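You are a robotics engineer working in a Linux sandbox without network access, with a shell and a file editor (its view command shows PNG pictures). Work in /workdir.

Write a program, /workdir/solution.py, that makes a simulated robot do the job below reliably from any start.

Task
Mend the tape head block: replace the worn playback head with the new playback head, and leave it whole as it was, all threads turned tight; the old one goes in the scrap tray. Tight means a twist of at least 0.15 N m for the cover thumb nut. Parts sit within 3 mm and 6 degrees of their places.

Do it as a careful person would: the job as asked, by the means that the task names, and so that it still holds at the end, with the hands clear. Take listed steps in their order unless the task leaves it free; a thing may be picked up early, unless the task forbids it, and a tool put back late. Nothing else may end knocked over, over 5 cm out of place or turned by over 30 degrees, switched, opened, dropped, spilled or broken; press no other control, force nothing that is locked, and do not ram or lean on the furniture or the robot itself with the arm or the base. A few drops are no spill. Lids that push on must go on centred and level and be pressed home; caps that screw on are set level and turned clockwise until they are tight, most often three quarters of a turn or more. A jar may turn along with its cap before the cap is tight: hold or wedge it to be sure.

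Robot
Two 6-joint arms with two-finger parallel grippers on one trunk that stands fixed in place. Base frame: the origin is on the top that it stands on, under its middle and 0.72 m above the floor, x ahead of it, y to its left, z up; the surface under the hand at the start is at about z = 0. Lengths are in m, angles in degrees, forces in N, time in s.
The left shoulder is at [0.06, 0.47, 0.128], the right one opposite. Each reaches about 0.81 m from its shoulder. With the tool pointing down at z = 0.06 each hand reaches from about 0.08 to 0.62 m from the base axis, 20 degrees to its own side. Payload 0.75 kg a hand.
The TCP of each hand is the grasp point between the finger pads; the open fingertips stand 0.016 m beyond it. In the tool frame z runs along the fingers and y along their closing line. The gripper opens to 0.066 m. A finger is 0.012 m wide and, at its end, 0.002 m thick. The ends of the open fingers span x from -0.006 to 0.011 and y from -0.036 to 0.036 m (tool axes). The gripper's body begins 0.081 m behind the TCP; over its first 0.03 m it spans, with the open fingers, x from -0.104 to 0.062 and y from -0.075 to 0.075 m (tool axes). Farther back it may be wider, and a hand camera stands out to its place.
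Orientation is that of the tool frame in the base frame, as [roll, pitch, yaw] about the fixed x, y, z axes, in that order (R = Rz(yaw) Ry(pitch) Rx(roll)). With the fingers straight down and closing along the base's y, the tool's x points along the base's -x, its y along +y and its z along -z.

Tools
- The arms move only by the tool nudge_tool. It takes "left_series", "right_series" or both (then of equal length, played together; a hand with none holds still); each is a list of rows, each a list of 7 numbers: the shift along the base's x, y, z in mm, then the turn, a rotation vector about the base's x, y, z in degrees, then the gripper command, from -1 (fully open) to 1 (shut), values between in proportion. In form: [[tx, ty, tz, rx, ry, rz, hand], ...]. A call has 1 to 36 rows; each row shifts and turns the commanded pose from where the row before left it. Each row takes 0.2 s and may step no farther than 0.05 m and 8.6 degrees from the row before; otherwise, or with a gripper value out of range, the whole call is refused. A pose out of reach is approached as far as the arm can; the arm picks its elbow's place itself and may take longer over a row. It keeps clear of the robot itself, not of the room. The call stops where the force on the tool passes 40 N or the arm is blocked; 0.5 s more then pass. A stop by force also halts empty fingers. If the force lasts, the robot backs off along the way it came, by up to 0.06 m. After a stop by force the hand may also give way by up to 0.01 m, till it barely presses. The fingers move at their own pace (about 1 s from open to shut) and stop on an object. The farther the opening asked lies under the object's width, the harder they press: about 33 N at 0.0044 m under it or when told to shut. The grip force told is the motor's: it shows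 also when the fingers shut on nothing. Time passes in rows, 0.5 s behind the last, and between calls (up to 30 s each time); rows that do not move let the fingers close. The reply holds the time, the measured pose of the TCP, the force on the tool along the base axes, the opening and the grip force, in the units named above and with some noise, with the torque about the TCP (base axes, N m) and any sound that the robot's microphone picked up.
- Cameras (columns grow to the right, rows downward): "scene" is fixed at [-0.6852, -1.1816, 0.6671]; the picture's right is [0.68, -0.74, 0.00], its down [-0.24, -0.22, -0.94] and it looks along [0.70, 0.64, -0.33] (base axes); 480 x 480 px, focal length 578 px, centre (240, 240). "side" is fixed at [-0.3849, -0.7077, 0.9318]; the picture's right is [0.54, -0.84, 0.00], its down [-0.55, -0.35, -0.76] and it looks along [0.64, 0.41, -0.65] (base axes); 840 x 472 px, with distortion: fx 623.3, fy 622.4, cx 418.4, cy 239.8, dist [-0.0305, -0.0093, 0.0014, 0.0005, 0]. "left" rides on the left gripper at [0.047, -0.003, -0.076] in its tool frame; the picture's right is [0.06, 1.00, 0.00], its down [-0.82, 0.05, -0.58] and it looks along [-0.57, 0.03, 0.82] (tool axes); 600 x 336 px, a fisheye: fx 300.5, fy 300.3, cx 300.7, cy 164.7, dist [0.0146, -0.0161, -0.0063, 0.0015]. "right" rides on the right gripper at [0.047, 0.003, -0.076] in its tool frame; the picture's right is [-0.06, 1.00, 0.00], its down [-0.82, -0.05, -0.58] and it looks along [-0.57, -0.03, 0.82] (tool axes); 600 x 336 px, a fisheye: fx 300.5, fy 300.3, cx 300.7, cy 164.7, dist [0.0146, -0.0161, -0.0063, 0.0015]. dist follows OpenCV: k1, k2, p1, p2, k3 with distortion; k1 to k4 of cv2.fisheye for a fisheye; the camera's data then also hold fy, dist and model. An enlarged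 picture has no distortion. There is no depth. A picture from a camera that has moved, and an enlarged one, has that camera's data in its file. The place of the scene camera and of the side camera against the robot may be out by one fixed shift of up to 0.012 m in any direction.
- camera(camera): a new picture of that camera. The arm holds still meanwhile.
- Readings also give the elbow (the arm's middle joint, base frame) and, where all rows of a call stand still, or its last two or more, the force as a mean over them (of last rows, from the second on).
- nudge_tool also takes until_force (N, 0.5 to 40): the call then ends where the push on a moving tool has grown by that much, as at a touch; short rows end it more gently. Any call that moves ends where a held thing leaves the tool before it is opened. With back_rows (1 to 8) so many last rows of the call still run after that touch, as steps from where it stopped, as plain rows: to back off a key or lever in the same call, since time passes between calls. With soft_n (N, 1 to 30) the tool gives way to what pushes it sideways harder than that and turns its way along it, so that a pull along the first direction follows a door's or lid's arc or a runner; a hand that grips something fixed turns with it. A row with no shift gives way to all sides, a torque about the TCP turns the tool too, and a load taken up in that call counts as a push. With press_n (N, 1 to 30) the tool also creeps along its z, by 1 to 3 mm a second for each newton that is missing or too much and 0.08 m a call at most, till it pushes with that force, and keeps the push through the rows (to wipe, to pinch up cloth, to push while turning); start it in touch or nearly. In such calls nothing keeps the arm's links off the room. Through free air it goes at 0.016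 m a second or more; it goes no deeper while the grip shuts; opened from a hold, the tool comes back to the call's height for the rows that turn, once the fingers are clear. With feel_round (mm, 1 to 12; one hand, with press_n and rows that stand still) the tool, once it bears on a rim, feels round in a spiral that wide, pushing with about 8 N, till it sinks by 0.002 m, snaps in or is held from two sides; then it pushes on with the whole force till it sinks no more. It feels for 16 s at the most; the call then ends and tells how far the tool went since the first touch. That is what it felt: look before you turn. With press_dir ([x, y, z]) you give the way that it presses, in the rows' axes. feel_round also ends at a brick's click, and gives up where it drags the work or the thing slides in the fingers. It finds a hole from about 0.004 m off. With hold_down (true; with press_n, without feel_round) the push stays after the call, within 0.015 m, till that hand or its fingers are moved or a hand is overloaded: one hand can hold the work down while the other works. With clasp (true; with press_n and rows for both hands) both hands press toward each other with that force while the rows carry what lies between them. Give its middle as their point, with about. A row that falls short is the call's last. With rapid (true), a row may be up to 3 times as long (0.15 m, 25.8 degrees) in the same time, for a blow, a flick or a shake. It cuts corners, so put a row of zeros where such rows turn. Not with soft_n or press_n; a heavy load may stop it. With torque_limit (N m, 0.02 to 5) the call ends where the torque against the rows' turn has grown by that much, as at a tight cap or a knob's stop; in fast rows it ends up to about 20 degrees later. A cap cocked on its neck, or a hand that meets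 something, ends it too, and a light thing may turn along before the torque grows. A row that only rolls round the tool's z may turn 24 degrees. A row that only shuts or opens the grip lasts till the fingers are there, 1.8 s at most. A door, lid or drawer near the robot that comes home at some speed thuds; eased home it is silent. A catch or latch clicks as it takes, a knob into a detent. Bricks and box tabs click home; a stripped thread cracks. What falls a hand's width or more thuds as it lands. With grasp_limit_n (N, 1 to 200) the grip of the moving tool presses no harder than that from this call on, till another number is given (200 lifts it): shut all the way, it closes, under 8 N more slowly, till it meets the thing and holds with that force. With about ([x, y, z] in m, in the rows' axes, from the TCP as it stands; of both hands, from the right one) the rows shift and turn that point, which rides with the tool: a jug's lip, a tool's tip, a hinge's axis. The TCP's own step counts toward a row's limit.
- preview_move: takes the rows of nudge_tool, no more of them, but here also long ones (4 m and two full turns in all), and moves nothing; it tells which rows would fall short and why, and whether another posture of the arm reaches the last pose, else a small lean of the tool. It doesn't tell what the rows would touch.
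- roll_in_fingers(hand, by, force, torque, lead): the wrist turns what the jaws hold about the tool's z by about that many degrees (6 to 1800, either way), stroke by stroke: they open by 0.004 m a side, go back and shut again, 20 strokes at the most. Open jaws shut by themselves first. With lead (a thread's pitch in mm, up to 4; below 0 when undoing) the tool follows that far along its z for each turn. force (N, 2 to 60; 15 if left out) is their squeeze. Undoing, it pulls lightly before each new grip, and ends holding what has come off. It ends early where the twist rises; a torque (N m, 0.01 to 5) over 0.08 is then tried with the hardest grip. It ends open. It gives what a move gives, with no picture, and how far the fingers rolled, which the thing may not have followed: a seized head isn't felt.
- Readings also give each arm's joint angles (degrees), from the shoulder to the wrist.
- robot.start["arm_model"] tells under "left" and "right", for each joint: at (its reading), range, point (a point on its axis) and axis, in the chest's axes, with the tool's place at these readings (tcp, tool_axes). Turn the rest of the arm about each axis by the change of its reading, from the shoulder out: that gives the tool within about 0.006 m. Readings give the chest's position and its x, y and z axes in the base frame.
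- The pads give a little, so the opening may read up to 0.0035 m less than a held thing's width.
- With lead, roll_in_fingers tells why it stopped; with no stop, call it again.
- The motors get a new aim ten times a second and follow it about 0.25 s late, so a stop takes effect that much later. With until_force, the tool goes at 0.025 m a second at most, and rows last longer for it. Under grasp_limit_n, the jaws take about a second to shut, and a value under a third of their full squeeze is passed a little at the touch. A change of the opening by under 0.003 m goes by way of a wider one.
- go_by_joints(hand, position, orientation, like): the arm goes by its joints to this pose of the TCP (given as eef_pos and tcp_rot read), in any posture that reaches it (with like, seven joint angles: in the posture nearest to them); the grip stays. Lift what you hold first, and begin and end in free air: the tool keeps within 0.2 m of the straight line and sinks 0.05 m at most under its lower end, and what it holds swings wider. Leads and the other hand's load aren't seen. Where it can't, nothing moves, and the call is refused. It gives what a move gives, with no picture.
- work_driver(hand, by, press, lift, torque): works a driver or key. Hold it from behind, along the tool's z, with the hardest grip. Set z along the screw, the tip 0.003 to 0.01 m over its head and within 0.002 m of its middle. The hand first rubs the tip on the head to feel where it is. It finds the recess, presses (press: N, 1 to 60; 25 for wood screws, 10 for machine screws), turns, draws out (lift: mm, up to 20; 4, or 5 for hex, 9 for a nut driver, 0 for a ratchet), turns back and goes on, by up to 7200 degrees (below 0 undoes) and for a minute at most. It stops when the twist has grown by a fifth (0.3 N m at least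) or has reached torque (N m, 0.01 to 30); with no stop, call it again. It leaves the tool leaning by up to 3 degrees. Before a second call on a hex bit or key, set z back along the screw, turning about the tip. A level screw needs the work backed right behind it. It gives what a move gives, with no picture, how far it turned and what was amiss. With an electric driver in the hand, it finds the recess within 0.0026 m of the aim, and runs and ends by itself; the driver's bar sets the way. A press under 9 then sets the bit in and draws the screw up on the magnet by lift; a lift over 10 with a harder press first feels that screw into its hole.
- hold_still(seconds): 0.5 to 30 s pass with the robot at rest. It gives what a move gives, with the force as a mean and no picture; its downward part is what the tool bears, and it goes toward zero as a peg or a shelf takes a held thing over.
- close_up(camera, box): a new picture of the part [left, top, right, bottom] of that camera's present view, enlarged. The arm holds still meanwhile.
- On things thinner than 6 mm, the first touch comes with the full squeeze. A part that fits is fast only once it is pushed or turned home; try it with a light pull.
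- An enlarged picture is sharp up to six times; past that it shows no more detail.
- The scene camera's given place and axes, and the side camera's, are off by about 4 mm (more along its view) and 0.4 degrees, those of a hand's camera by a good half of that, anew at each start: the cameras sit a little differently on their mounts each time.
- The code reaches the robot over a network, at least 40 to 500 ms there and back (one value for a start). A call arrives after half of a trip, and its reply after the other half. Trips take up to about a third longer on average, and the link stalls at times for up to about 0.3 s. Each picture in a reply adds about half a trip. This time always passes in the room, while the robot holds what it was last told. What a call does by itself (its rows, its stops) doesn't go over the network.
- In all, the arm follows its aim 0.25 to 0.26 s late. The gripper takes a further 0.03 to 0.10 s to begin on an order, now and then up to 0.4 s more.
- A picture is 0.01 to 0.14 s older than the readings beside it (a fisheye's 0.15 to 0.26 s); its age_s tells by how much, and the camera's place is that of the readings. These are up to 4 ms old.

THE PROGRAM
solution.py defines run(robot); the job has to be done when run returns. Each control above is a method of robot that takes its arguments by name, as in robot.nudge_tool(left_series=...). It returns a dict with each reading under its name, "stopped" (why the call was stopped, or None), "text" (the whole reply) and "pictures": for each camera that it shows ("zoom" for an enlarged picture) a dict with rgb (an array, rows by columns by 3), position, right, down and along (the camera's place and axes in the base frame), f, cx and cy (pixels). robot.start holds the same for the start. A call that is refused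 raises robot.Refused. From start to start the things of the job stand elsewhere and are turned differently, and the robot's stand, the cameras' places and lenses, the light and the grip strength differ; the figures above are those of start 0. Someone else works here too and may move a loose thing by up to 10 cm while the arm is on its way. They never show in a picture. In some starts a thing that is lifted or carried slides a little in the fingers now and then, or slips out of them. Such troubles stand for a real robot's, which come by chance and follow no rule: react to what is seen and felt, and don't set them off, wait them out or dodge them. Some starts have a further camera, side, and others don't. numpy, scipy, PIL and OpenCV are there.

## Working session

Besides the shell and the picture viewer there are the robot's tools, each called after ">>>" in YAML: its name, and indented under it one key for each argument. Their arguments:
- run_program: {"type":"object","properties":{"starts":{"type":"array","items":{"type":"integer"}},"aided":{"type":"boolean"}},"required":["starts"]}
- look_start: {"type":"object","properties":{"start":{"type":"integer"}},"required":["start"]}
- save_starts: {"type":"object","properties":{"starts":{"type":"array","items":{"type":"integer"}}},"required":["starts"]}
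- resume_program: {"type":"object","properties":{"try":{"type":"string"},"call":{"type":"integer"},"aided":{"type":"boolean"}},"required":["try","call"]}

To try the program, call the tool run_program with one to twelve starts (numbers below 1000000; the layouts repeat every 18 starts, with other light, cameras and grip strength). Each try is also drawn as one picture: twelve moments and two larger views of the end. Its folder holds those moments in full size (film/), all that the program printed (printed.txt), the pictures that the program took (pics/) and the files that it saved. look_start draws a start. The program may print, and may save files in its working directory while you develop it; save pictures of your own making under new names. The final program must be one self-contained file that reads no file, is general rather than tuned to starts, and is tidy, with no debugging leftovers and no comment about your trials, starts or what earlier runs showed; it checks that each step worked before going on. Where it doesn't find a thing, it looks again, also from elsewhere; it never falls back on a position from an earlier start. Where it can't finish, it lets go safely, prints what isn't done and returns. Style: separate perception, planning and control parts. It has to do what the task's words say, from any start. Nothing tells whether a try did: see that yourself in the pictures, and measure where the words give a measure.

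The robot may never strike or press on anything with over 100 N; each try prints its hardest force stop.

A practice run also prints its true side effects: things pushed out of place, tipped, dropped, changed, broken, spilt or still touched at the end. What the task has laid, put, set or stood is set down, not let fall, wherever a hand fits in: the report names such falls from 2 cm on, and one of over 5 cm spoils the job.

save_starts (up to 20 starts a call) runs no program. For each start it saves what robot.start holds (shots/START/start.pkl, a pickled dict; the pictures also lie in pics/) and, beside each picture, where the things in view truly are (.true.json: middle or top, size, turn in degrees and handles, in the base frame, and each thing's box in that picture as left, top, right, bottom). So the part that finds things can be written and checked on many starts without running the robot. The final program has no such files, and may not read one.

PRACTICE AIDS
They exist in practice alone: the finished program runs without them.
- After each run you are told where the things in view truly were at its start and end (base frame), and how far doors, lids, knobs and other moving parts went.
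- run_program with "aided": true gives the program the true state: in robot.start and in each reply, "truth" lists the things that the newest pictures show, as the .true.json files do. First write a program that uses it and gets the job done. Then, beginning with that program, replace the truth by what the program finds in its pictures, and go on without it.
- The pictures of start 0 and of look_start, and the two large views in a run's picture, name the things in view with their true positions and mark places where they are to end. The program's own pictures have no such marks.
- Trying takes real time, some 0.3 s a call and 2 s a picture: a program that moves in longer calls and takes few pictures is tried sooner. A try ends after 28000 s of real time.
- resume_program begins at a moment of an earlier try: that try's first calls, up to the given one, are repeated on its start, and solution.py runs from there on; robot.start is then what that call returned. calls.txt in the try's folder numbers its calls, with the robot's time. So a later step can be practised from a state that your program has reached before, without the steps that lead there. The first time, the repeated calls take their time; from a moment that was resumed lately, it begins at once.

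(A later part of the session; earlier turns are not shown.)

```bash
cd /workdir; cat dev/new/03_models.py dev/new/08_things.py; cat dev/harness.py; cat /tmp/t4.py; cat dev/ck.py dev/rl.py dev/nlib.py dev/sumrun.py
```

```text
STUDS = (-88.0, 88.0)
PLAY = 48.0
THREAD = 6 * MM  # how far a nut rises before it is free of its stud's thread


def head_shape():
    """A tape head standing on its plug, its curved face toward -y."""
    def outline(half):
        radius = (half ** 2 + 4.8 ** 2) / (2 * 4.8)
        angles = np.linspace(-1, 1, 9) * np.arcsin(half / radius)
        face = np.column_stack([radius * np.sin(angles), radius * (1 - np.cos(angles)) - half])
        return np.vstack([face, [[half, half], [-half, half]]])
    shape = Shape(1.5).prism(rectangle(12, 12), 0.7, 7, (0.5, 0.7, 0)).prism(outline(10.7), 7, 29, (0.7, 0.7, 0))
    return shape.prism(outline(10.85), 29, 31.9, (1, 0.7, 1), painted=True)


def plate_shape():
    """The head block without the parts that come off, its tape guides toward -y."""
    shape = Shape(2.5).prism(rectangle(209.2, 119.1), 4.3, 15.8, (0.5, 0.5, 1))
    for side in (-1, 1):
        for y in (-51.2, 51.2):
            shape.mark(at_height(circle(5.2, side * 96.3, y, 12), 17.2))
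        shape.prism(circle(16, side * 80, -41), 17, 41.3, (0, 0, 0))
        shape.prism(circle(20, side * 80, -41), 41.3, 43.3, (0, 0, 1))
        shape.mark(at_height(circle(8.45, side * 80, -41, 12), 43.3))
    for x in STUDS:
        shape.prism(circle(13.5, x, 0), 17, 58, (0, 0.5, 0.7)).prism(circle(6, x, 0, 12), 58, 73.3, (0, 0.3, 0.3))
    for x in (-PLAY, 0, PLAY):
        shape.prism(rectangle(24.1, 24.1, x), 17, 26.3, (1, 0.7, 0.5))
        shape.mark(at_height(rectangle(13.8, 13.8, x), 26.3), weight=0.3)
    for x in (-PLAY, 0):
        shape.add(head_shape(), flat(x * MM, 0, 19 * MM))
    return shape


def cover_shape():
    shape = Shape(2.5).prism(rectangle(200, 47.7), 0.4, 4, painted=True)
    for x in STUDS:
        shape.mark(at_height(circle(7.5, x, 0, 16), 4))
    return shape.prism(rectangle(55, 14.6), 4, 17.8, (0.5, 0.5, 0.7))


def cover_rocked(side):
    """The move of the cover, as it lies on its handle, by which its long edge on that side goes down to the table."""
    pivot = flat(0, side * 7.3 * MM, 17.8 * MM)
    return pivot @ frame(axes=rot((side * 40, 0, 0))) @ inv(pivot)


def cover_blob():
    paint = plane_grid(np.linspace(-95, 95, 12), np.array([-19.0, 19.0]), 4).reshape(-1, 3)
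    ends = [plane_grid(np.array([-x, x]), np.array([-10.0, 10.0]), 4).reshape(-1, 3) for x in (95, 105)]
    handle = plane_grid(np.linspace(-22, 22, 4), np.array([-3.0, 3.0]), 17.8).reshape(-1, 3)
    twins = [np.eye(4), frame(4.4 * MM * UP, rot((180, 0, 0)))]
    return Blob(np.vstack([paint, ends[0]]), np.vstack([paint * [1, 1.5, 1], ends[1], handle]), twins)


def nut_shape():
    shape = Shape(1.5).prism(circle(13.4), 0.2, 4.3, (1, 0.7, 0)).prism(circle(20.8), 4.3, 15.1, (0.7, 0.7, 1))
    for z, normal in ((15.1, UP), (0.2, -UP)):
        shape.mark(at_height(circle(6.7, sides=12), z), normal)
    return shape


def shield_shape():
    """The hum shield, open below, its window toward -y."""
    shape = Shape(1.5).prism(rectangle(31.2, 31.2), 0.3, 39, (1, 0.7, 0.8), painted=True)
    shape.mark(at_height(rectangle(26, 26), 0.3), -UP)
    window = [(-12.6, -15.6, 12), (12.6, -15.6, 12), (12.6, -15.6, 35.4), (-12.6, -15.6, 35.4)]
    return shape.mark(window, np.array([0.0, -1.0, 0.0]))


def shield_blob():
    rim = np.array([point for point in np.ndindex(3, 3, 3) if point.count(1) < 2]) - 1
    twins = [frame(axes=axes) @ flat(0, 0, -19.5 * MM) for axes in Rotation.create_group('O').as_matrix()]
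    return Blob(14.0 * rim, 22.0 * rim, twins)


def tray_shape():
    shape = Shape(2.5).prism(rectangle(124, 104), 0, 4, (0, 0, 0.5), painted=True)
    for side in (-1, 1):
        shape.prism(rectangle(3, 104, side * 63.5, 0), 0, 22, (0.5, 0, 0.8))
        shape.prism(rectangle(124, 3, 0, side * 53.5), 0, 22, (0.5, 0, 0.8))
    return shape


def finger_shape(gap):
    """The outline of the fingertips as the hand's camera sees it, in the tool's frame."""
    shape = Shape(1.5)
    for side in (-1, 1):
        for line in ([(9.1, 0, 15.5), (-1.05, 0, 14.9), (-15.5, 3.9, -27.3)], [(9.1, 1.1, 15.5), (14.7, 13.3, -12.6)]):
            shape.mark((np.array(line) + [0, gap / MM / 2, 0]) * [1, side, 1], unit([0.57, 0, -0.82]), closed=False)
    return shape


FINGER_PIECES = (
    ((9.1, 0, 15.5), (-1.05, 0, 14.9), (9.1, 1.1, 15.5), (-27.5, 7.1, -62), (20, 25, -39), (21.5, 4.5, -44)),
    ((21.5, 4.5, -44), (27, 5, -50), (27.5, 70, -50), (-27.5, 7.1, -62), (-10, 70, -70), (25, 5, -66)),
)


def finger_points(gap, pieces=FINGER_PIECES, steps=8):
    """For each convex piece of the two fingers, points that fill it, in the tool's frame."""
    shares = np.linspace(0, 1, steps)[:, None, None, None]
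    for side in (-1, 1):
        for piece in pieces:
            corners = (np.array(piece) * MM + [0, gap / 2, 0]) * [1, side, 1]
            yield (corners * shares + corners[:, None] * (1 - shares)).reshape(-1, 3)
PADS = flat(3 * MM, 0, 12.5 * MM)  # where the fingers bear on a part, in the tool's frame


@dataclass(eq=False)
class Grip:
    """The tool's pose in a part's frame, how wide the part is there, and how poor a hold that makes."""
    pose: np.ndarray
    width: float
    cost: float = 0.0

    @property
    def from_above(self):
        return self.pose[2, 2] < -0.95


def grips(heights, widths, leans):
    """Grips round a point on a part's axis, at three heights: from straight above, aslant, and from side or foot.

    The widths give the part's width and a cost for each heading of the hand.
    """
    return [Grip(hand_pose([0, 0, heights[np.digitize(abs(lean), (1, 90))] * MM], heading, lean) @ inv(PADS),
                 width * MM, cost) for heading, (width, cost) in widths.items() for lean in leans]


def cover_holds(point, roll, width):
    """The hand's two poses at a point of the cover, rolled that far from above about the cover's length."""
    pads = frame(np.array(point) * MM, rot((roll, 0, 0)))
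    return [Grip(pads @ hand_pose((0, 0, 0), heading) @ inv(PADS), width * MM, abs(point[0]) / 2)
            for heading in (0, 180)]


def hand_pose(position, heading, lean=0.0):
    """The tool pointing down, its camera looking along the heading; a lean tips the fingers that way."""
    return frame(position, rot((0, 0, heading)) @ rot((0, -lean, 0)) @ np.diag([-1.0, 1.0, -1.0]))


class Thing:
    """Something on the table; its pose is kept in the world's filter under its name."""

    def __init__(self, name, shape, colour, rests=(((0, 0, 0), 360),)):
        """Each rest is a turn that lays the thing on one of its faces, and the yaw after which it then looks alike."""
        self.name, self.shape, self.colour = name, shape, colour
        self.state, self.last_seen, self.blob = 'lost', None, None
        self.rests = []
        for turn, period in rests:
            corners = shape.corners @ rot(turn).T
            low, high = corners.min(0), corners.max(0)
            self.rests.append((frame(-np.append((low + high)[:2] / 2, low[2] * any(turn)), rot(turn)), period))

    @property
    def size(self):
        return np.ptp(self.shape.corners, axis=0)

    @property
    def middle(self):
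        return self.shape.corners.min(0) + self.size / 2

    def lowest(self, pose):
        return apply(pose, self.shape.corners)[:, 2].min()

    def lies(self):
        """The poses about the origin that a picture can tell apart; of two alike, the one nearer to the last."""
        step = np.clip(np.degrees(8 * MM / self.size.max()), 4, 10)
        last = 0 if self.last_seen is None else np.degrees(np.arctan2(self.last_seen[1, 0], self.last_seen[0, 0]))
        return [flat(0, 0, 0, last + yaw) @ rest for rest, period in self.rests
                for yaw in np.arange(-period / 2, period / 2, step)]


class Part(Thing):
    """A thing that the hands move. It is seated on the block, loose on the table, held or lost."""

    def __init__(self, name, shape, colour, rests, holds, seat, depth):
        """The depth is how far above its seat the part first meets the block."""
        super().__init__(name, shape, colour, rests)
        self.grips, self.seat, self.depth = holds, flat(*np.array(seat) * MM), depth * MM
        self.state, self.offset, self.has_front = 'seated', np.eye(4), rests[0][1] == 360

    @property
    def rise(self):
        """How far above its seat the part is while it is on the block."""
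        return self.offset[2, 3]


class Bench:
    """The things of the job and what is known of them."""

    def __init__(self):
        self.world = World()
        any_face = [(turn, 360) for turn in ((0, 0, 0), (90, 0, 0), (-90, 0, 0), (0, 90, 0), (0, -90, 0), (180, 0, 0))]
        leans = (0, 25, -25, 40, -40, 90, -90, 140, -140, 180)
        head_grips = grips((18.5, 22.5, 16), {90: (21, 0), -90: (21, 0), 0: (21, 2), 180: (21, 2)}, leans)
        self.worn, self.new = (Part(name, head_shape(), colour, any_face, head_grips, (PLAY, 0, 19), 7)
                               for name, colour in (('worn head', 'brown'), ('new head', 'blue')))
        self.new.state = 'lost'
        shield_grips = grips((27.5, 31.5, 19.5), {90: (30, 0), -90: (30, 0), 0: (30, 2), 180: (30, 2)}, leans)
        self.shield = Part('hum shield', shield_shape(), 'brass', any_face, shield_grips, (PLAY, 0, 17), 34)
        cover_grips = grips((8.5, 10.5), {0: (15, 0), 180: (15, 0)}, (0, 25, -25))
        for x in (0, -24, 24):
            cover_grips += cover_holds((x, 0, 8), 180, 47.7)
            cover_grips += cover_holds((x, 14, 2), -90, 4) + cover_holds((x, -14, 2), 90, 4)
        cover_rests = [((roll, 0, 0), 180) for roll in (0, 180, 40, -40)]
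        self.cover = Part('cover', cover_shape(), 'teal', cover_rests, cover_grips, (0, 0, 58), 16)
        self.shield.blob, self.cover.blob = shield_blob(), cover_blob()
        nut_grips = grips((6, 7.7, 7.7), dict.fromkeys(range(0, 360, 30), (20.5, 0)), (0, 40, -40, 140, -140))
        nut_grips += grips((6, 7.7, 9.7), dict.fromkeys((90, -90), (20.5, 0)), (90, -90))
        nut_rests = [((0, 0, 0), 1), ((48, 0, 0), 360), ((90, 0, 0), 360), ((180, 0, 0), 1)]
        self.nuts = [Part(name, nut_shape(), None, nut_rests, nut_grips, (x, 0, 62), 12)
                     for name, x in zip(('first nut', 'second nut'), STUDS)]
        self.parts = [self.worn, self.new, self.shield, self.cover, *self.nuts]
        self.tray = Thing('scrap tray', tray_shape(), 'red', [((0, 0, 0), 180)])
        self.plate = plate_shape()
        self.block = Thing('head block', self.plate, 'teal')
        self.rebuild()

    def rebuild(self):
        """Makes the block's shape that of the plate with the parts that are on it now."""
        self.block.shape = self.block_without(None)

    def block_without(self, absent):
        shape = Shape(self.plate.spacing / MM).add(self.plate, np.eye(4))
        for part in self.parts:
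            if part.state == 'seated' and part is not absent:
                shape.add(part.shape, part.seat @ part.offset, painted=part is self.cover)
        return shape

    def mark(self, thing, state, offset=np.eye(4)):
        thing.state, thing.offset = state, offset
        self.rebuild()

    def lose(self, thing, pose):
        """Notes that a thing has to be looked for, and where it was last."""
        thing.last_seen = pose
        self.mark(thing, 'lost')

    def pose(self, thing):
        if thing.state == 'seated':
            return self.world[self.block.name] @ thing.seat @ thing.offset
        return self.world[thing.name]

    def standing(self):
        """The things whose places on the table are known."""
        return [thing for thing in (self.block, self.tray, *self.parts) if thing.state == 'loose']

    def in_way_of(self, part):
        """The loose parts that one may have struck between where it was last and where it lies."""
        ends = [pose[:2, 3] for pose in (part.last_seen, self.pose(part)) if pose is not None]
        return [other for other in self.parts if other is not part and other.state == 'loose'
                and np.linalg.norm(ends - self.pose(other)[:2, 3], axis=1).min() < part.size.max() / 2 + 0.04]
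import pickle, time, sys, types, traceback, builtins
RESUME=None
STEPS=None
DROPS={}
PATCH=''
np.set_printoptions(precision=1, suppress=True, linewidth=200)
_G=globals(); _LOG=[]; _EV=open('events.txt','a',buffering=1); _J=[None]; _N0=[0]; _TRUTH={}; _FITS=[]
class _Pk(pickle.Pickler):
    def persistent_id(s,o):
        if isinstance(o,type) and _G.get(o.__name__) is o and o.__module__==_G['__name__']: return o.__name__
        if isinstance(o,_Rec): return '_robot'
class _Un(pickle.Unpickler):
    def persistent_load(s,k): return _G[k]
def _ev(*a):
    t=_J[0].link.readings['time'] if _J[0] else 0
    builtins.print(f'#{_N0[0]+len(_LOG)} t{t:.0f}',*a,file=_EV)
def print(*a):
    _ev('**',*a); builtins.print(f'#{_N0[0]+len(_LOG)}',*[str(x)[:200] for x in a])
class _Rec:
    def __init__(s,r): s.r=r; s.start=r.start; s.Refused=r.Refused
    def __getattr__(s,name):
        def f(**k):
            r=getattr(s.r,name)(**k)
            _LOG.append((name,k,{a:(b if a!='pictures' else {c:{e:f for e,f in d.items() if e!='rgb'} for c,d in b.items()}) for a,b in r.items()}))
            heard=[x for x in r['text'].splitlines() if x.startswith('heard')]
            heard+=[x for x in r['text'].splitlines() if 'out of reach' in x]
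            if heard or r.get('stopped'): _ev('  !',heard,r.get('stopped'))
            return r
        return f
def _p(T): return f"{T[:3,3]*1000} yaw{np.degrees(np.arctan2(T[1,0],T[0,0])):.0f} up{T[2,2]:.2f}"
def _wrap(cls,name,after=None,before=None):
    f=getattr(cls,name)
    def g(s,*a,**k):
        if before: before(s,*a,**k)
        t=time.process_time(); r=f(s,*a,**k)
        if after: after(s,r,time.process_time()-t,*a,**k)
        return r
    setattr(cls,name,g)
_search=search; _last=[]
def search(view,shape,guess,prior,screens=()):
    f=_search(view,shape,guess,prior,screens); _last.append((f,untwist(inv(guess)@f.pose)))
    _FITS.append((_N0[0]+len(_LOG),getattr(view,'n',0),len(shape.edges),guess,f.pose,f.support,Trace(view,shape,guess,screens).pixels.astype(np.float32),Trace(view,shape,f.pose,screens).pixels.astype(np.float32),prior)); return f
def _fits():
    o=' '.join(f"{f.support:.2f}/{f.length:.0f}"+(f"{e[:3]*1000}{np.degrees(e[3:])}" if len(_last)<3 else '') for f,e in _last); _last.clear(); return o
def _num(s,r,t,*a,**k): r.n=_N0[0]+len(_LOG)
_wrap(Arm,'look',_num)
_wrap(Eyes,'_follow',lambda s,r,t,look,name,*a,**k:_ev('  see',name,look.limb.side[0],r,_fits(),_p(s.world[name])),lambda s,*a,**k:_last and _ev('  fits',_fits()))
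_wrap(Eyes,'_examine',lambda s,r,t,th,spot:_ev(' examine',th.name,spot*1000,r,_fits(),r and _p(s.world[th.name]),f'cpu{t:.0f}'))
_wrap(Eyes,'seating',lambda s,r,t,p,*a:_ev(' seating',p.name,_fits(),r is not None and untwist(r)*[1000,1000,1000,57.3,57.3,57.3]))
_wrap(Eyes,'calibrate',lambda s,r,t,l:_ev(' calibrated',l.side,np.degrees(s.world[l.joints]),s.world[l.mount][:3,3]*1000))
_wrap(Look,'colour_share',lambda s,r,t,*a:_ev('  colour',round(float(r),2)))
_wrap(Planner,'next_move',lambda s,r,t,p,*a:_ev(' plan',p.name,r.limb.side,'final' if r.final else 'halt',_p(r.pose),'grip z',r.grip.pose[:3,2],'q',r.limb.chain.inverse(r.pose@r.grip.pose).round(),f'cpu{t:.1f}'))
def _set(s,r,t,pose,*a,**k):
    e=untwist(inv(s.pose)@pose); _ev('  settle',len(_LOG)-s._n,e[:3]*1000,np.degrees(e[3:]))
_wrap(Arm,'settle',_set,lambda s,*a,**k:setattr(s,'_n',len(_LOG)))
def _de(s,r,t,pose,tip,push=0):
    P=[inv(pose@tip)@s.limb.tool(s.chain.inverse(tool_reading(x[2],s.side)))@tip for x in _LOG[s._n-2:] if 'time' in x[2]][-(len(_LOG)-s._n+1):-1]
    _ev('  descend',push,' '.join('%.1f,%.1f,%.1f'%tuple(p[:3,3]*[1000,1000,-1000]) for p in P),'F',[round(x[2][s.side+'_contact_force'][2]) for x in _LOG[s._n:]])
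_wrap(Arm,'descend',_de,lambda s,*a,**k:setattr(s,'_n',len(_LOG)))
_wrap(Eyes,'shows_bare',lambda s,r,t,*a:r or _ev('  not bare'))
_wrap(Arm,'feel_round',lambda s,r,t:_ev('  feel',[x for x in _LOG[-2][2]['text'].splitlines() if 'touch' in x]))
_wrap(Arm,'swing',lambda s,r,t,tr:_ev('  swing',s.side[0],len(tr),'top %.0f'%max(s.chain.forward(q)[2,3]*1000 for q in tr),'miss',(s.pose-s.chain.forward(tr[-1]))[:3,3]*1000))
_wrap(Hands,'close_on',lambda s,r,t,p,g:_ev(' closed',p.name,s.arm.gap,s.arm.link.readings[s.arm.side+'_grasp_force']))
def _tq(s,r,t,arm): _ev(' tighten',np.round([-tool_reading(x[2],arm.side)[:3,2]@x[2][arm.side+'_wrist_torque']*100 for x in _LOG[s._n:] if 'left_eef_pos' in x[2]]).astype(int).tolist(),'->%.2f'%r)
_wrap(Job,'tighten',_tq,lambda s,*a:setattr(s,'_n',len(_LOG)))
_wrap(Eyes,'_examine_aslant',lambda s,r,t,th,spot:_ev(' aslant',th.name,spot*1000,r,_fits(),r and _p(s.world[th.name]),r and Rotation.from_matrix(s.world[th.name][:3,:3]).as_euler('xyz',degrees=True),f'cpu{t:.0f}'))
_wrap(Planner,'dragging',lambda s,r,t,p:_ev(' dragging',p.name,r and (r[0].side,r[2]*1000),'taking %.0f'%s.taking(p)))
_wrap(Eyes,'review',lambda s,r,t,p:_ev(' review',p.name,p.state))
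_fc=fit_colour
def fit_colour(*a):
    s,p=_fc(*a); _ev('  bycolour %.2f'%s,p[:3,3]*1000,Rotation.from_matrix(p[:3,:3]).as_euler('xyz',degrees=True)); return s,p
_swing=Arm.swing; _rng=[]; _dropped={}
def _dropping(s,track):
    h=_J[0].hands
    if not _rng: _rng.append(np.random.default_rng(int(time.time()*1e6)%2**32))
    if h.part and s is h.arm:
        key=h.part.name.split()[-1]; p,most=DROPS.get(key,(0,0))
        if _dropped.get((key,_STEP[0]),0)<most and _rng[0].random()<p:
            _dropped[key,_STEP[0]]=_dropped.get((key,_STEP[0]),0)+1
            k=int(_rng[0].integers(0,len(track))); send=s.send; s.goal=s.chain.forward(track[-1])
            s.send=lambda c,**o: send(c,[0.0 if i<k else h.width+0.008 for i in range(len(c))])
            s.follow(track[:k+2]); del s.send
            s.set_fingers(0); raise Trouble(f'TEST DROP {h.part.name} row {k} of {len(track)} at {_p(h.held_pose)}')
    return _swing(s,track)
Arm.swing=_dropping; _STEP=['']
def _dump():
    pickle.dump(_LOG,open('log.pkl','wb')); pickle.dump(_FITS,open('fits.pkl','wb'))
def _ck(s,name,*a):
    n=_N0[0]+len(_LOG); _ev('STEP',name,f'cpu{time.process_time():.0f}'); keep=s.eyes.outlook; _STEP[0]=name
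    if name not in ('clear the view','find the head block','free the hands','clear the hands'):
        if not name.startswith('find'): s.eyes.outlook=[]
        _Pk(open(f'ck_{n}.pkl','wb')).dump((n,name,s)); s.eyes.outlook=keep
    _dump()
_wrap(Job,'attempt',None,_ck)
def run(robot):
    _G['_robot']=_Rec(robot)
    try:
        if RESUME:
            _N0[0],name,job=_Un(open(RESUME,'rb')).load(); steps=job.steps(); steps=steps[[s[0] for s in steps].index(name):]
            for a,c in zip(job.bench.parts,Bench().parts): a.shape,a.rests,a.grips,a.blob,a.has_front=c.shape,c.rests,c.grips,c.blob,c.has_front
            job.bench.block.blob=job.bench.tray.blob=None
            job.link.readings=robot.start; b=job.bench; exec(PATCH)
        else:
            job=Job(_robot); steps=job.steps()
        _J[0]=job
        job.run(steps[:STEPS])
    except Exception:
        _ev(traceback.format_exc()); builtins.print(traceback.format_exc()[-900:])
    finally: _dump()
# replays _examine on recorded pictures
import sys; sys.path.insert(0,'/workdir/dev')
from ck import *
import nlib
def fresh(run,n):
    job=ck(run,n); b=job.bench
    for a,c in zip(b.parts,Bench().parts): a.shape,a.rests,a.grips,a.blob,a.has_front=c.shape,c.rests,c.grips,c.blob,c.has_front
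    return job
def replay(run,ns,name,spot,ckn=None,last=None):
    run='/workdir/runs/'+run; D=run_data(run); job=fresh(run,ckn or ns[0]); b=job.bench
    thing={p.name:p for p in b.parts}[name]; b.lose(thing,last)
    looks=iter([look_of(run,n,job,D) for n in ns]); job.eyes.look_at=lambda *a,**k: next(looks)
    out=[]; s0=nlib.search; c0=nlib.crossing; zs=[]
    def s(*a,**k): f=s0(*a,**k); out.append(f'{f.support:.2f}/{f.length:.0f}'); return f
    def c(*a): p=c0(*a); zs.append(round(p[2]*1000,1)); return p
    nlib.search=s; nlib.crossing=c
    try: r=job.eyes._examine(thing,np.array(spot)/1000)
    except StopIteration: r='more'
    nlib.search=s0; nlib.crossing=c0
    p=b.world[thing.name] if r is True else np.eye(4)
    print(run[-12:],name,ns,r,(p[:3,3]*1000).round(1),p[2,:3],' '.join(out[:13]),np.array(zs)); return job
if __name__=='__main__':
    replay('037_start238',[564,566,568],'second nut',[226.9,-295.7,0])
    replay('037_start238',[661,663,665],'second nut',[226.9,-295.7,0])
    replay('037_start245',[102,104,106],'first nut',[310.3,136.6,0])
    replay('037_start249',[601,603,605],'first nut',[290.8,101.9,0])
import sys; sys.path.insert(0,'/workdir/dev')
from rl import *
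import nlib
class Un(pickle.Unpickler):
    def persistent_load(s,k): return None if k=='_robot' else getattr(nlib,k)
def ck(run,n=10**6):
    f=max((f for f in glob.glob(run+'/ck_*.pkl') if int(f.split('_')[-1][:-4])<=n),key=lambda f:int(f.split('_')[-1][:-4]))
    return Un(open(f,'rb')).load()[2]
def look_of(run,n,job,data=None):
    L,F,file=data or run_data(run); side=L[n][1]['camera']; r=next(L[i][2] for i in range(n,0,-1) if 'time' in L[i][2])
    limb=[l for l in job.planner.limbs if l.side==side][0]; f=file[n]
    p=json.load(open(f[:-4]+'.json')); p['rgb']=np.array(Image.open(f).convert('RGB'))
    return Look(p,limb,limb.chain.inverse(tool_reading(r,side)),r[side+'_finger_gap'])
import sys; sys.path.insert(0,'/workdir/dev')
from nlib import *
def run_data(run):
    L=pickle.load(open(run+'/log.pkl','rb')); F=pickle.load(open(run+'/fits.pkl','rb'))
    ns=[int(l.split()[0]) for l in open(run+'/calls.txt') if l.split()[-1] in ('close_up','camera')]
    files=sorted((f for f in glob.glob(run+'/pics/*.png') if '/000_' not in f),key=lambda f:int(f.split('/')[-1].split('_')[0]))
    last=int(open(run+'/calls.txt').readlines()[-1].split()[0])
    return dict(zip(range(last-len(L)+1,last+1),L)),F,dict(zip(ns[::-1],files[::-1]))
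def view_of(f):
    p=json.load(open(f[:-4]+'.json')); p['rgb']=np.array(Image.open(f).convert('RGB')); return View(p)
import json, glob, pickle, os, sys, time
from PIL import Image
_here=os.path.dirname(os.path.abspath(__file__))
for _n in sorted(glob.glob(_here+'/new/*.py')):
    exec(compile(open(_n).read(), _n,'exec'))
np.set_printoptions(precision=2, suppress=True, linewidth=200)
STARTS=[0,1,3,7,8,9,10,11,13,15,16,17]
def load(s): return pickle.load(open(f'/workdir/runs/015_start{s}/shots.pkl','rb'))
def truths(D):
    T={}
    for sh in [D['start']]+D['shots']:
        for t in sh['truth'] or []: T.setdefault(t['name'],t)
    return T
def yaw_of(p): return float(np.degrees(np.arctan2(p[1,0],p[0,0])))
def rgb_of(v): return np.clip(v.tone**2-8,0,255).astype(np.uint8)
def draw(view, items, scale=1.5, img=None):
    im=cv2.resize(rgb_of(view) if img is None else img,None,fx=scale,fy=scale,interpolation=cv2.INTER_CUBIC)
    for it in items:
        shape,pose,col=it[:3]
        t=Trace(view,shape,pose,it[3] if len(it)>3 else ())
        for p in t.pixels:
            q=((p+0.5)*scale-0.5)*16
            cv2.circle(im,(int(q[0]),int(q[1])),10,col,-1,cv2.LINE_AA,4)
    return im
def tile(ims,out,cols=3):
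    H=max(i.shape[0] for i in ims);W=max(i.shape[1] for i in ims)
    rows=(len(ims)+cols-1)//cols; M=np.zeros((H*rows,W*cols,3),np.uint8)
    for k,i in enumerate(ims): M[(k//cols)*H:(k//cols)*H+i.shape[0],(k%cols)*W:(k%cols)*W+i.shape[1]]=i
    Image.fromarray(M).save(out)
def looks_of(D):
    w=World(); L={h:Limb(h,D['start'],w) for h in ('left','right')}
    out=[]
    for sh in D['shots']:
        q=sh['angles']*([-1,1,1,-1,1,-1] if sh['side']=='left' else 1)
        k=Look(sh['pic'],L[sh['side']],q,sh['gap']); k.tag=sh['tag']; out.append(k)
    return w,L,out
import sys,re,glob,pickle,collections,numpy as np
for run in sorted(sum((glob.glob(f'/workdir/runs/{a}_*') for a in sys.argv[1:]),[])):
    ev=open(run+'/events.txt').read(); L=pickle.load(open(run+'/log.pkl','rb'))
    snd=collections.Counter(re.findall(r'heard: ([^\']*)',ev))
    F=sorted(((round(float(np.linalg.norm(r[s+'_contact_force']))),i+1) for i,(n,k,r) in enumerate(L) if 'time' in r for s in ('left','right')),reverse=True)[:2]
    feel=re.findall(r'#(\d+) t\d+ +feel',ev); halts=len(re.findall(r' halt ',ev))//2; miss=len(re.findall(r'examine.*\] False',ev))
    seat=[(m[0][:9],[float(x) for x in m[1].split()]) for m in re.findall(r'seating (\w+ ?\w*) .*\[([^\]]*)\]\n',ev)][2:]
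    worst=max(((round(float(np.linalg.norm(v[:3])),1),n) for n,v in seat),default=None)
    oor=len(re.findall('out of reach, app',ev))
    print(run.split('/')[-1],dict(snd),'F',F,'feel',feel,'halts',halts,'falselead',miss,'oor',oor,'seat',worst,re.findall(r'cpu(\d+)\n',ev)[-1])
```

```bash
cd /workdir; cat dev/new/00_head.py dev/new/01_geom.py dev/new/02_shape.py dev/new/04_view.py dev/new/05_fit.py
```

```text
"""Mends the tape head block: takes it apart, swaps the worn playback head for the new one and rebuilds it.

The hand cameras find every part by fitting a model of its edges. The same fits calibrate the soft arms as they work.
Lengths are in metres and angles in degrees; the outlines of the models are in millimetres.
"""
from contextlib import suppress
from dataclasses import dataclass

import cv2
import numpy as np
from scipy import ndimage
from scipy.spatial.transform import Rotation

MM = 0.001
UP = np.array([0.0, 0.0, 1.0])


class Trouble(Exception):
    """A step did not work out."""


class OutOfSight(Trouble):
    """No camera can be brought to a spot."""
# ======================================================================================================================
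# Geometry
# ======================================================================================================================

def unit(vector):
    vector = np.asarray(vector, float)
    return vector / np.maximum(np.linalg.norm(vector, axis=-1, keepdims=True), 1e-12)


def wrap(degrees):
    return (degrees + 180.0) % 360.0 - 180.0


def rot(vector):
    """The rotation matrix of a rotation vector in degrees."""
    return cv2.Rodrigues(np.radians(np.asarray(vector, float)))[0]


def frame(position=(0, 0, 0), axes=None):
    pose = np.eye(4)
    pose[:3, 3] = position
    if axes is not None:
        pose[:3, :3] = axes
    return pose


def flat(x, y, z=0.0, yaw=0.0):
    """A level frame."""
    return frame((x, y, z), rot((0, 0, yaw)))


def inv(pose):
    return frame(-pose[:3, :3].T @ pose[:3, 3], pose[:3, :3].T)


def apply(pose, points):
    return np.asarray(points, float) @ pose[:3, :3].T + pose[:3, 3]


def raised(pose, height):
    return flat(0, 0, height) @ pose


def drawn_back(tool, distance):
    """The tool's pose moved back along its fingers."""
    return tool @ flat(0, 0, -distance)


def twist(step):
    """The frame displaced by a step (shift in m, turn in radians)."""
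    return frame(step[:3], rot(np.degrees(step[3:])))


def untwist(pose):
    return np.concatenate([pose[:3, 3], Rotation.from_matrix(pose[:3, :3]).as_rotvec()])


def apart(pose, other):
    """The distance and the angle between two poses."""
    step = untwist(inv(pose) @ other)
    return np.linalg.norm(step[:3]), np.degrees(np.linalg.norm(step[3:]))


def adjoint(pose):
    """Carries a small step from the pose's own frame into its parent frame."""
    matrix = np.zeros((6, 6))
    matrix[:3, :3] = matrix[3:, 3:] = pose[:3, :3]
    matrix[:3, 3:] = np.cross(pose[:3, 3], pose[:3, :3].T).T
    return matrix


def spread(shift_mm, turn_deg, axes=None):
    """The covariance of a step with these standard deviations, along the axes of a frame if one is given."""
    sigma = np.concatenate([np.broadcast_to(shift_mm, 3) * MM, np.radians(np.broadcast_to(turn_deg, 3))])
    carry = np.eye(6) if axes is None else adjoint(axes)
    return carry @ np.diag(sigma ** 2) @ carry.T


def plane_grid(xs, ys, z):
    return np.stack(np.broadcast_arrays(xs[:, None], ys[None], z), -1)
# ======================================================================================================================
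# Perception: models of the things
# ======================================================================================================================

class Shape:
    """A rigid thing as convex solids, which hide what is behind them, with points on its edges and coloured faces."""

    def __init__(self, spacing=2.0):
        self.spacing = spacing * MM
        self.solids = []
        self.edges = np.zeros((0, 14))  # point, tangent, two face normals, whether the surface is smooth, weight
        self.paint = np.zeros((0, 7))  # point, normal, area

    @property
    def corners(self):
        return np.vstack([corners for *_, corners in self.solids])

    def _edge(self, a, b, normal_a, normal_b, smooth, weight):
        if weight > 0:
            length = np.linalg.norm(b - a)
            count = max(1, round(length / self.spacing))
            rest = [*(b - a) / length, *normal_a, *normal_b, smooth, weight * min(1.0, 1.5 * length / self.spacing)]
            points = a + np.outer((np.arange(count) + 0.5) / count, b - a)
            self.edges = np.vstack([self.edges, np.hstack([points, np.tile(rest, (count, 1))])])

    def _face(self, corner, side_a, side_b):
        """Colours a parallelogram."""
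        shares = [(np.arange(count) + 0.5) / count
                  for count in (1 + int(np.linalg.norm(side) / (4 * self.spacing)) for side in (side_a, side_b))]
        points = corner + plane_grid(*shares, 0).reshape(-1, 3)[:, :2] @ [side_a, side_b]
        normal = np.cross(side_a, side_b)
        rest = [*unit(normal), np.linalg.norm(normal) / len(points)]
        self.paint = np.vstack([self.paint, np.hstack([points, np.tile(rest, (len(points), 1))])])

    def _solid(self, planes, offsets, corners):
        middle = (corners.min(0) + corners.max(0)) / 2
        self.solids.append((planes, offsets, middle, np.linalg.norm(corners - middle, axis=1).max(), corners))

    def prism(self, outline, bottom, top, weights=(1, 1, 1), painted=False):
        """Adds an upright prism; the weights tell how well its bottom, side and top edges show."""
        ring = np.asarray(outline, float) * MM
        along = np.roll(ring, -1, 0) - ring
        normals = unit(np.column_stack([along[:, 1], -along[:, 0], 0 * along[:, 0]]))
        low, high = at_height(ring, bottom * MM), at_height(ring, top * MM)
        for i, normal in enumerate(normals):
            j = (i + 1) % len(ring)
            self._edge(low[i], low[j], normal, -UP, False, weights[0])
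            self._edge(low[i], high[i], normal, normals[i - 1], normal @ normals[i - 1] > 0.85, weights[1])
            self._edge(high[i], high[j], normal, UP, False, weights[2])
            if painted:
                self._face(low[i], low[j] - low[i], high[i] - low[i])
        if painted:
            self._face(high.min(0), *np.diag(np.ptp(high, axis=0))[:2])
        offsets = np.concatenate([np.sum(normals * low, 1), [top * MM, -bottom * MM]])
        self._solid(np.vstack([normals, UP, -UP]), offsets, np.vstack([low, high]))
        return self

    def mark(self, points, normal=UP, weight=1.0, closed=True):
        """Adds a line drawn on a face."""
        points = np.asarray(points, float) * MM
        for i in range(len(points) - (not closed)):
            self._edge(points[i], points[(i + 1) % len(points)], normal, normal, False, weight)
        return self

    def add(self, other, pose, painted=False):
        """Adds another shape at a pose."""
        def carried(rows, vectors):
            turned = [rows[:, k:k + 3] @ pose[:3, :3].T for k in range(3, 3 + 3 * vectors, 3)]
            return np.hstack([apply(pose, rows[:, :3]), *turned, rows[:, 3 + 3 * vectors:]])
        self.edges = np.vstack([self.edges, carried(other.edges, 3)])
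        if painted:
            self.paint = np.vstack([self.paint, carried(other.paint, 1)])
        for planes, offsets, _, _, corners in other.solids:
            planes = planes @ pose[:3, :3].T
            self._solid(planes, offsets + planes @ pose[:3, 3], apply(pose, corners))
        return self

    def hides(self, eye, points, margin=-0.15 * MM):
        """Which of the points the solids, grown by a margin, hide from the eye."""
        hidden = np.zeros(len(points), bool)
        rays = points - eye
        directions = unit(rays)
        for planes, offsets, middle, radius, _ in self.solids:
            miss = np.sum((middle - eye) ** 2) - (directions @ (middle - eye)) ** 2
            near = np.flatnonzero((miss < (radius + abs(margin)) ** 2) & ~hidden)
            if len(near):
                rate = rays[near] @ planes.T
                rate[np.abs(rate) < 1e-12] = 1e-12
                crossing = (offsets + margin - planes @ eye) / rate
                enter = np.where(rate < 0, crossing, 0).max(1)
                leave = np.where(rate > 0, crossing, 1).min(1)
                hidden[near[enter < np.minimum(leave, 1)]] = True
        return hidden

    def edges_seen_from(self, eye):
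        """The edge points that the shape itself leaves in view of the eye."""
        sight = unit(eye - self.edges[:, :3])
        a, b = np.sum(self.edges[:, 6:9] * sight, 1), np.sum(self.edges[:, 9:12] * sight, 1)
        edges = self.edges[np.where(self.edges[:, 12] > 0, (a > 0) != (b > 0), np.maximum(a, b) > 0.03)]
        return edges[~self.hides(eye, edges[:, :3])]

    def paint_seen_from(self, eye):
        """The coloured points in view of the eye, and the area that each of them shows to it."""
        areas = self.paint[:, 6] * np.sum(self.paint[:, 3:6] * unit(eye - self.paint[:, :3]), 1)
        shown = (areas > 0) & ~self.hides(eye, self.paint[:, :3])
        return self.paint[shown, :3], areas[shown]


class Blob:
    """A thing as its colour alone shows it: points on and off that colour, and the thing's poses that fit them."""

    def __init__(self, on, off, twins):
        self.points, self.twins = np.vstack([on, off]) * MM, twins
        self.weights = np.repeat([1 / len(on), -1 / len(off)], [len(on), len(off)])


def rectangle(length, width, x=0.0, y=0.0):
    return np.array([[-1, -1], [1, -1], [1, 1], [-1, 1]]) * [length / 2, width / 2] + [x, y]


def circle(diameter, x=0.0, y=0.0, sides=24):
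    angles = np.arange(sides) * 2 * np.pi / sides
    return np.column_stack([np.cos(angles), np.sin(angles)]) * diameter / 2 * (1 + 3.3 / sides ** 2) + [x, y]


def at_height(outline, z):
    return np.column_stack([outline, np.full(len(outline), z)])
# ======================================================================================================================
# Perception: pictures
# ======================================================================================================================

# Hue, its leeway and the least saturation of each colour, all taken against the colour of the table.
COLOURS = {'teal': (163, 22, 0.22), 'red': (-4, 14, 0.6), 'blue': (120, 22, 0.28), 'brass': (-70, 20, 0.35),
           'brown': (-20, 22, 0.18), 'wood': (-45, 20, 0.22)}


def ramp(value, low, high):
    return np.clip((value - low) / (high - low), 0, 1)


class View:
    """A picture with its camera."""

    def __init__(self, picture):
        rgb = picture['rgb'][:, :, :3].astype(np.float32)
        self.size = np.array(rgb.shape[1::-1])
        axes = np.column_stack([picture['right'], picture['down'], picture['along']])
        self.pose_as_read = frame(picture['position'], Rotation.from_matrix(axes).as_matrix())
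        self.focal = np.array([picture['f'], picture.get('fy', picture['f'])])
        self.centre = np.array([picture['cx'], picture['cy']]) - 0.5
        self.fisheye = np.asarray(picture['dist'], float) if picture.get('model') == 'fisheye' else None
        self.tone = cv2.GaussianBlur(np.sqrt(rgb + 8), (0, 0), 0.7)
        soft = cv2.GaussianBlur(rgb, (0, 0), 1.0) + 6
        self.chroma, self.light = np.log(soft[..., ::2] / soft[..., 1:2]), soft.mean(2)
        self.blocked = np.zeros(rgb.shape[:2], bool)

    def project(self, points):
        """The pixels of points given in the camera's frame."""
        if self.fisheye is None:
            plane = np.clip(points[..., :2] / np.maximum(points[..., 2:], 1e-4), -50, 50)
        else:
            radius = np.maximum(np.hypot(points[..., 0], points[..., 1]), 1e-9)
            angle = np.minimum(np.arctan2(radius, points[..., 2]), 1.45)
            plane = points[..., :2] * (angle * np.polyval([*self.fisheye[::-1], 1], angle ** 2) / radius)[..., None]
        return plane * self.focal + self.centre

    def block_fingers(self, tool_in_camera, gap):
        """Rules out the pixels that the fingers cover, and the dark corners of the lens."""
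        mask = np.zeros(self.blocked.shape, np.uint8)
        for points in finger_points(gap):
            points = apply(tool_in_camera, points)
            pixels = np.rint(np.clip(self.project(points[points[:, 2] > 0.004]), -4000, 4000)).astype(np.int32)
            cv2.fillConvexPoly(mask, cv2.convexHull(pixels), 1)
        self.blocked = ndimage.binary_dilation(mask, iterations=int(3 + self.focal[0] / 200))
        if self.fisheye is not None:
            rows, columns = np.indices(mask.shape)
            self.blocked |= np.hypot(columns - self.centre[0], rows - self.centre[1]) > self.focal[0]

    def shows(self, pixels, border=3):
        """Which pixels lie in the picture and clear of the fingers."""
        inside = np.all((pixels >= border) & (pixels <= self.size - 1 - border), -1)
        index = np.clip(np.rint(pixels), 0, self.size - 1).astype(int)
        return inside & ~self.blocked[index[..., 1], index[..., 0]]

    def outlines(self):
        """Where the picture has sharp edges away from the fingers; shadows have none."""
        detail = cv2.GaussianBlur(self.tone, (0, 0), 1.0) - cv2.GaussianBlur(self.tone, (0, 0), 3.5)
        return np.float32((np.abs(detail).max(2) > 0.35) & ~ndimage.binary_dilation(self.blocked, iterations=6))

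    def likeness(self, colour, table):
        """How well each pixel matches a colour, from 0 to 1, given the chroma and brightness of the table."""
        chroma = self.chroma - table[:2].astype(np.float32)
        saturation, light = np.linalg.norm(chroma, axis=2), self.light / np.float32(table[2])
        if colour == 'table':
            return ramp(saturation, 0.1, 0.05) * ramp(light, 0.25, 0.35)
        if colour is None:
            contrast = np.abs(np.log(light / cv2.GaussianBlur(light, (0, 0), 12)))
            return np.maximum(ramp(saturation, 0.06, 0.12), ramp(contrast, 0.2, 0.4))
        hue, leeway, least = COLOURS[colour]
        miss = np.abs(wrap(np.degrees(np.arctan2(chroma[..., 1], chroma[..., 0])) - hue))
        return ramp(miss, 1.5 * leeway, leeway) * ramp(saturation, 0.7 * least, 1.2 * least)


def sample(image, pixels):
    pixels = pixels.astype(np.float32)
    return cv2.remap(image, pixels[..., 0], pixels[..., 1], cv2.INTER_LINEAR, borderMode=cv2.BORDER_REPLICATE)
# ======================================================================================================================
# Perception: fitting models to pictures
# ======================================================================================================================

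def clarity(strength):
    """How sure an edge of this strength is, from 0 to 1."""
    return strength ** 2 / (strength ** 2 + 0.25 ** 2)


class Trace:
    """The edges of a shape as a view would show them, with the shape at a pose in the camera's frame."""

    def __init__(self, view, shape, pose, screens=()):
        edges = shape.edges_seen_from(inv(pose)[:3, 3])
        points = apply(pose, edges[:, :3])
        keep = (points[:, 2] > 0.01) & view.shows(view.project(points))
        for screen, screen_pose in screens:
            back = inv(screen_pose)
            keep[keep] = ~screen.hides(back[:3, 3], apply(back, points[keep]), margin=0.0)
        edges, points = edges[keep], points[keep]
        self.view, self.pixels = view, view.project(points)
        along = view.project(points + 1e-4 * edges[:, 3:6] @ pose[:3, :3].T) - self.pixels
        self.along = unit(along)
        self.across = self.along[:, ::-1] * [1, -1]
        self.weights = edges[:, 13] * np.minimum(np.linalg.norm(along, axis=1) * shape.spacing / 1e-4 / 5.0, 1.0)
        slope = np.stack([np.sum((view.project(points + 1e-5 * axis) - self.pixels) * self.across, 1) / 1e-5
                          for axis in pose[:3, :3].T], 1)
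        self.slopes = np.hstack([slope, np.cross(edges[:, :3], slope)])

    def contrast(self, reach):
        """The strength of edges at whole pixels across each edge point, from -reach to reach."""
        lines = self.pixels[:, None] + np.arange(-reach - 1, reach + 2)[:, None] * self.across[:, None]
        taps = [sample(self.view.tone, lines + k * self.along[:, None]) for k in (-2, 0, 2)]
        profile = sum(taps) / 3
        across = np.linalg.norm(profile[:, 2:] - profile[:, :-2], axis=2) / 2
        along = np.linalg.norm(taps[2] - taps[0], axis=2)[:, 1:-1] / 4
        return np.maximum(across - along, 0) * self.view.shows(lines[:, 1:-1], 1)

    def match(self, tolerance):
        """For each edge point the offset to the likeliest edge in the picture, and the trust in it."""
        reach = int(np.ceil(2.5 * tolerance)) + 2
        strength = self.contrast(reach)
        left, middle, right = strength[:, :-2], strength[:, 1:-1], strength[:, 2:]
        peak = (middle > left) & (middle >= right)
        offsets = np.arange(1 - reach, reach) + peak * (left - right) / np.minimum(left + right - 2 * middle, -1e-6) / 2
        odds = peak * clarity(middle) * np.exp(-0.5 * (offsets / tolerance) ** 2)
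        best = (np.arange(len(odds)), odds.argmax(1))
        return offsets[best], odds[best] ** 2 / (odds.sum(1) + 1e-6)


@dataclass
class Fit:
    """A pose, its covariance in its own frame, and the share of the shape's edges that the picture bears out."""
    pose: np.ndarray
    covariance: np.ndarray
    support: float = 0.0
    length: float = 0.0

    @property
    def evidence(self):
        return (self.support - 0.45) * self.length


def refine(view, shape, guess, prior, screens, start, tolerances=(5, 3.5, 2.5, 1.8, 1.2, 1.0, 1.0)):
    """Draws the shape's edges onto those in the picture, held to a guess by a prior covariance."""
    pose, stiffness = start, np.linalg.inv(prior)
    for tolerance in tolerances:
        trace = Trace(view, shape, pose, screens)
        if trace.weights.sum() < 6:
            return Fit(guess, prior)
        offsets, trust = trace.match(tolerance)
        pull, step = untwist(inv(pose) @ guess), np.zeros(6)
        for _ in range(3):
            misfit = (offsets - trace.slopes @ step) / tolerance
            weights = trust * trace.weights / (1 + misfit ** 2) / (4 * tolerance ** 2)
            information = trace.slopes.T @ (trace.slopes * weights[:, None]) + stiffness
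            step = np.linalg.solve(information, trace.slopes.T @ (weights * offsets) + stiffness @ pull)
        pose = pose @ twist(step)
    return Fit(pose, np.linalg.inv(information), np.average(trust, weights=trace.weights), trace.weights.sum())


def search(view, shape, guess, prior, screens=()):
    """Fits a shape near a guess. Blur changes a thing's apparent size, so the distance that this gives is doubted."""
    eye = inv(guess)[:3, 3]
    along_sight = np.append(eye, [0, 0, 0]) * 1.5 * np.linalg.norm(eye) / view.focal[0] / np.ptp(shape.edges[:, :2])
    doubt = np.outer(along_sight, along_sight)
    fit = comb(view, shape, guess, prior + doubt, screens)
    return Fit(fit.pose, fit.covariance + 2 * doubt, fit.support, fit.length)


def comb(view, shape, guess, prior, screens):
    """Looks through the spread of the prior, from coarse to fine, and refines the best poses found there."""
    trace = Trace(view, shape, guess, screens)
    if trace.weights.sum() < 6:
        return Fit(guess, prior)
    root = np.linalg.cholesky(prior)
    slopes = trace.slopes @ root
    wander = np.sqrt(np.average(np.sum(slopes ** 2, 1), weights=trace.weights))
    if wander < 2.0:
        return refine(view, shape, guess, prior, screens, guess, (3, 2, 1.4, 1.0, 1.0))
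    reach = int(min(3.5 * wander, 120)) + 4
    chosen = np.arange(0, len(slopes), max(1, len(slopes) // 350))
    clear = clarity(trace.contrast(reach)[chosen])
    clear = np.maximum(clear - cv2.blur(clear, (21, 1)), 0).astype(np.float32)
    slopes, weights = slopes[chosen], trace.weights[chosen] / trace.weights[chosen].sum()
    gram = slopes.T @ (slopes * weights[:, None])
    random = np.random.default_rng(0)
    pool, blur = random.normal(size=(4000, 6)) * 1.2, max(wander / 4, 1.5)
    while True:
        field = cv2.GaussianBlur(clear, (0, 0), sigmaX=blur, sigmaY=1e-3) * blur
        index = np.clip(np.rint(pool @ slopes.T).astype(int) + reach, 0, 2 * reach)
        scores = field[np.arange(len(field)), index] @ weights - 0.002 * np.sum(pool ** 2, 1)
        rest, best = pool[np.argsort(-scores)[:600]], []
        while len(rest) and len(best) < 12:
            best.append(rest[0])
            rest = rest[np.sum((rest - rest[0]) @ gram * (rest - rest[0]), 1) > max(blur, 2.5) ** 2]
        if blur <= 1.5:
            break
        jitter = np.linalg.cholesky(np.linalg.inv(gram * 3 / blur ** 2 + np.eye(6)))
        pool = np.vstack([best] + [centre + random.normal(size=(200, 6)) @ jitter.T for centre in best])
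        blur = max(blur / 1.6, 1.5)
    fits = [refine(view, shape, guess, prior, screens, guess @ twist(root @ draw)) for draw in best[:3]]
    return max(fits, key=lambda fit: fit.support)


class Sweep:
    """Slides a thing, lying in various ways, over a level square and scores its edges and colour at every place."""
    DIRECTIONS = 12

    def __init__(self, look, thing, centre, radius, allowed):
        """The last argument tells for points on the square whether the thing could lie there."""
        self.view, self.camera, self.shape, self.centre = look, look.camera, thing.shape, centre
        extent = np.linalg.norm(self.shape.corners, axis=1).max()
        pixel = np.linalg.norm(self.camera[:3, 3] - centre) / look.focal[0]
        self.cell = max(min(extent / 30, 3 * MM), 2 * pixel)
        self.reach, self.border = int(radius / self.cell), int(extent / self.cell) + 2
        self.tone = cv2.GaussianBlur(look.tone, (0, 0), 0.35 * self.cell / pixel)
        self.colour = look.colour(thing.colour)
        self.allowed = allowed(self.grid(self.reach, 0))
        self.layers = {}

    def grid(self, reach, level):
        steps = np.arange(-reach, reach + 1) * self.cell
        return self.centre + plane_grid(steps, steps, level * self.cell)

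    def layer(self, level):
        """What speaks for an edge in each direction, and last for the colour, in a plane above the square."""
        if level not in self.layers:
            pixels = self.view.project(apply(inv(self.camera), self.grid(self.reach + self.border, level)))
            down, right = np.gradient(sample(self.tone, pixels), axis=(0, 1))
            maps = []
            for angle in np.arange(self.DIRECTIONS) * np.pi / self.DIRECTIONS:
                across, along = (np.linalg.norm(down * np.float32(a) + right * np.float32(b), axis=2)
                                 for a, b in ((-np.sin(angle), np.cos(angle)), (np.cos(angle), np.sin(angle))))
                clear = clarity(np.maximum(across - 1.5 * along, 0) / 2)
                maps.append(clear - 0.6 * cv2.blur(clear, (9, 9)) - 0.15)
            maps.append(sample(self.colour, pixels) - 0.35)
            self.layers[level] = np.array(maps) * self.view.shows(pixels)
        return self.layers[level]

    def best_place(self, lie):
        """The highest score of the thing lying as in a pose about the origin, and its pose where it has that score."""
        eye = self.camera[:3, 3] - self.centre
        edges = self.shape.edges_seen_from(apply(inv(lie), eye))
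        paint, areas = self.shape.paint_seen_from(apply(inv(lie), eye))
        stride = 1 + len(edges) // 140
        points, tangents = apply(lie, edges[::stride, :3]), edges[::stride, 3:6] @ lie[:3, :3].T
        tangents -= (points - eye) * tangents[:, 2:] / (points - eye)[:, 2:]
        kinds = np.rint(np.arctan2(tangents[:, 1], tangents[:, 0]) / np.pi * self.DIRECTIONS) % self.DIRECTIONS
        weights = edges[::stride, 13] * stride * np.minimum(np.linalg.norm(tangents, axis=1), 1) * self.shape.spacing
        cells = np.rint(np.vstack([points, apply(lie, paint)]) / self.cell).astype(int) + [self.border, self.border, 0]
        kinds = np.concatenate([kinds, np.full(len(paint), -1)]).astype(int)
        weights = np.concatenate([weights, areas / (8 * self.cell)]).astype(np.float32)
        scores, size = np.where(self.allowed, 0, -1).astype(np.float32), len(self.allowed)
        for (x, y, level), kind, weight in zip(cells.tolist(), kinds, weights):
            scores += weight * self.layer(level)[kind, x:x + size, y:y + size]
        best = np.array(np.unravel_index(scores.argmax(), scores.shape))
        return scores.max(), frame(self.centre) @ flat(*(best - self.reach) * self.cell) @ lie

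    def best_places(self, lies):
        scores, poses = zip(*map(self.best_place, lies))
        return np.array(scores), poses


def fit_colour(looks, colour, blob, centre):
    """The pose near a centre, however tilted, in which a blob best agrees with its colour in all the looks.

    Gives the agreement, up to 1, and the pose.
    """
    masks = [cv2.GaussianBlur(look.colour(colour), (0, 0), 2.5) - 0.5 for look in looks]
    random = np.random.default_rng(0)
    pool = np.append(centre, [0, 0, 0]) + random.normal(size=(12000, 6)) * [0.035, 0.035, 0.025, 30, 16, 180]
    for share in 0.75 ** np.arange(12):
        pool[:, 2] = np.abs(pool[:, 2])
        axes = Rotation.from_euler('xyz', pool[:, 3:], degrees=True).as_matrix()
        points = blob.points @ axes.transpose(0, 2, 1) + pool[:, None, :3]
        scores = np.mean([np.prod(look.at(mask, points), 0) @ blob.weights for look, mask in zip(looks, masks)], 0)
        best, pose = pool[np.argsort(-scores)[:60]], frame(pool[scores.argmax(), :3], axes[scores.argmax()])
        jitter = share * random.normal(size=(50, 60, 6)) * [0.012, 0.012, 0.012, 15, 6, 8]
        pool = np.vstack([best, *(best + jitter)])
    return scores.max(), pose
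```

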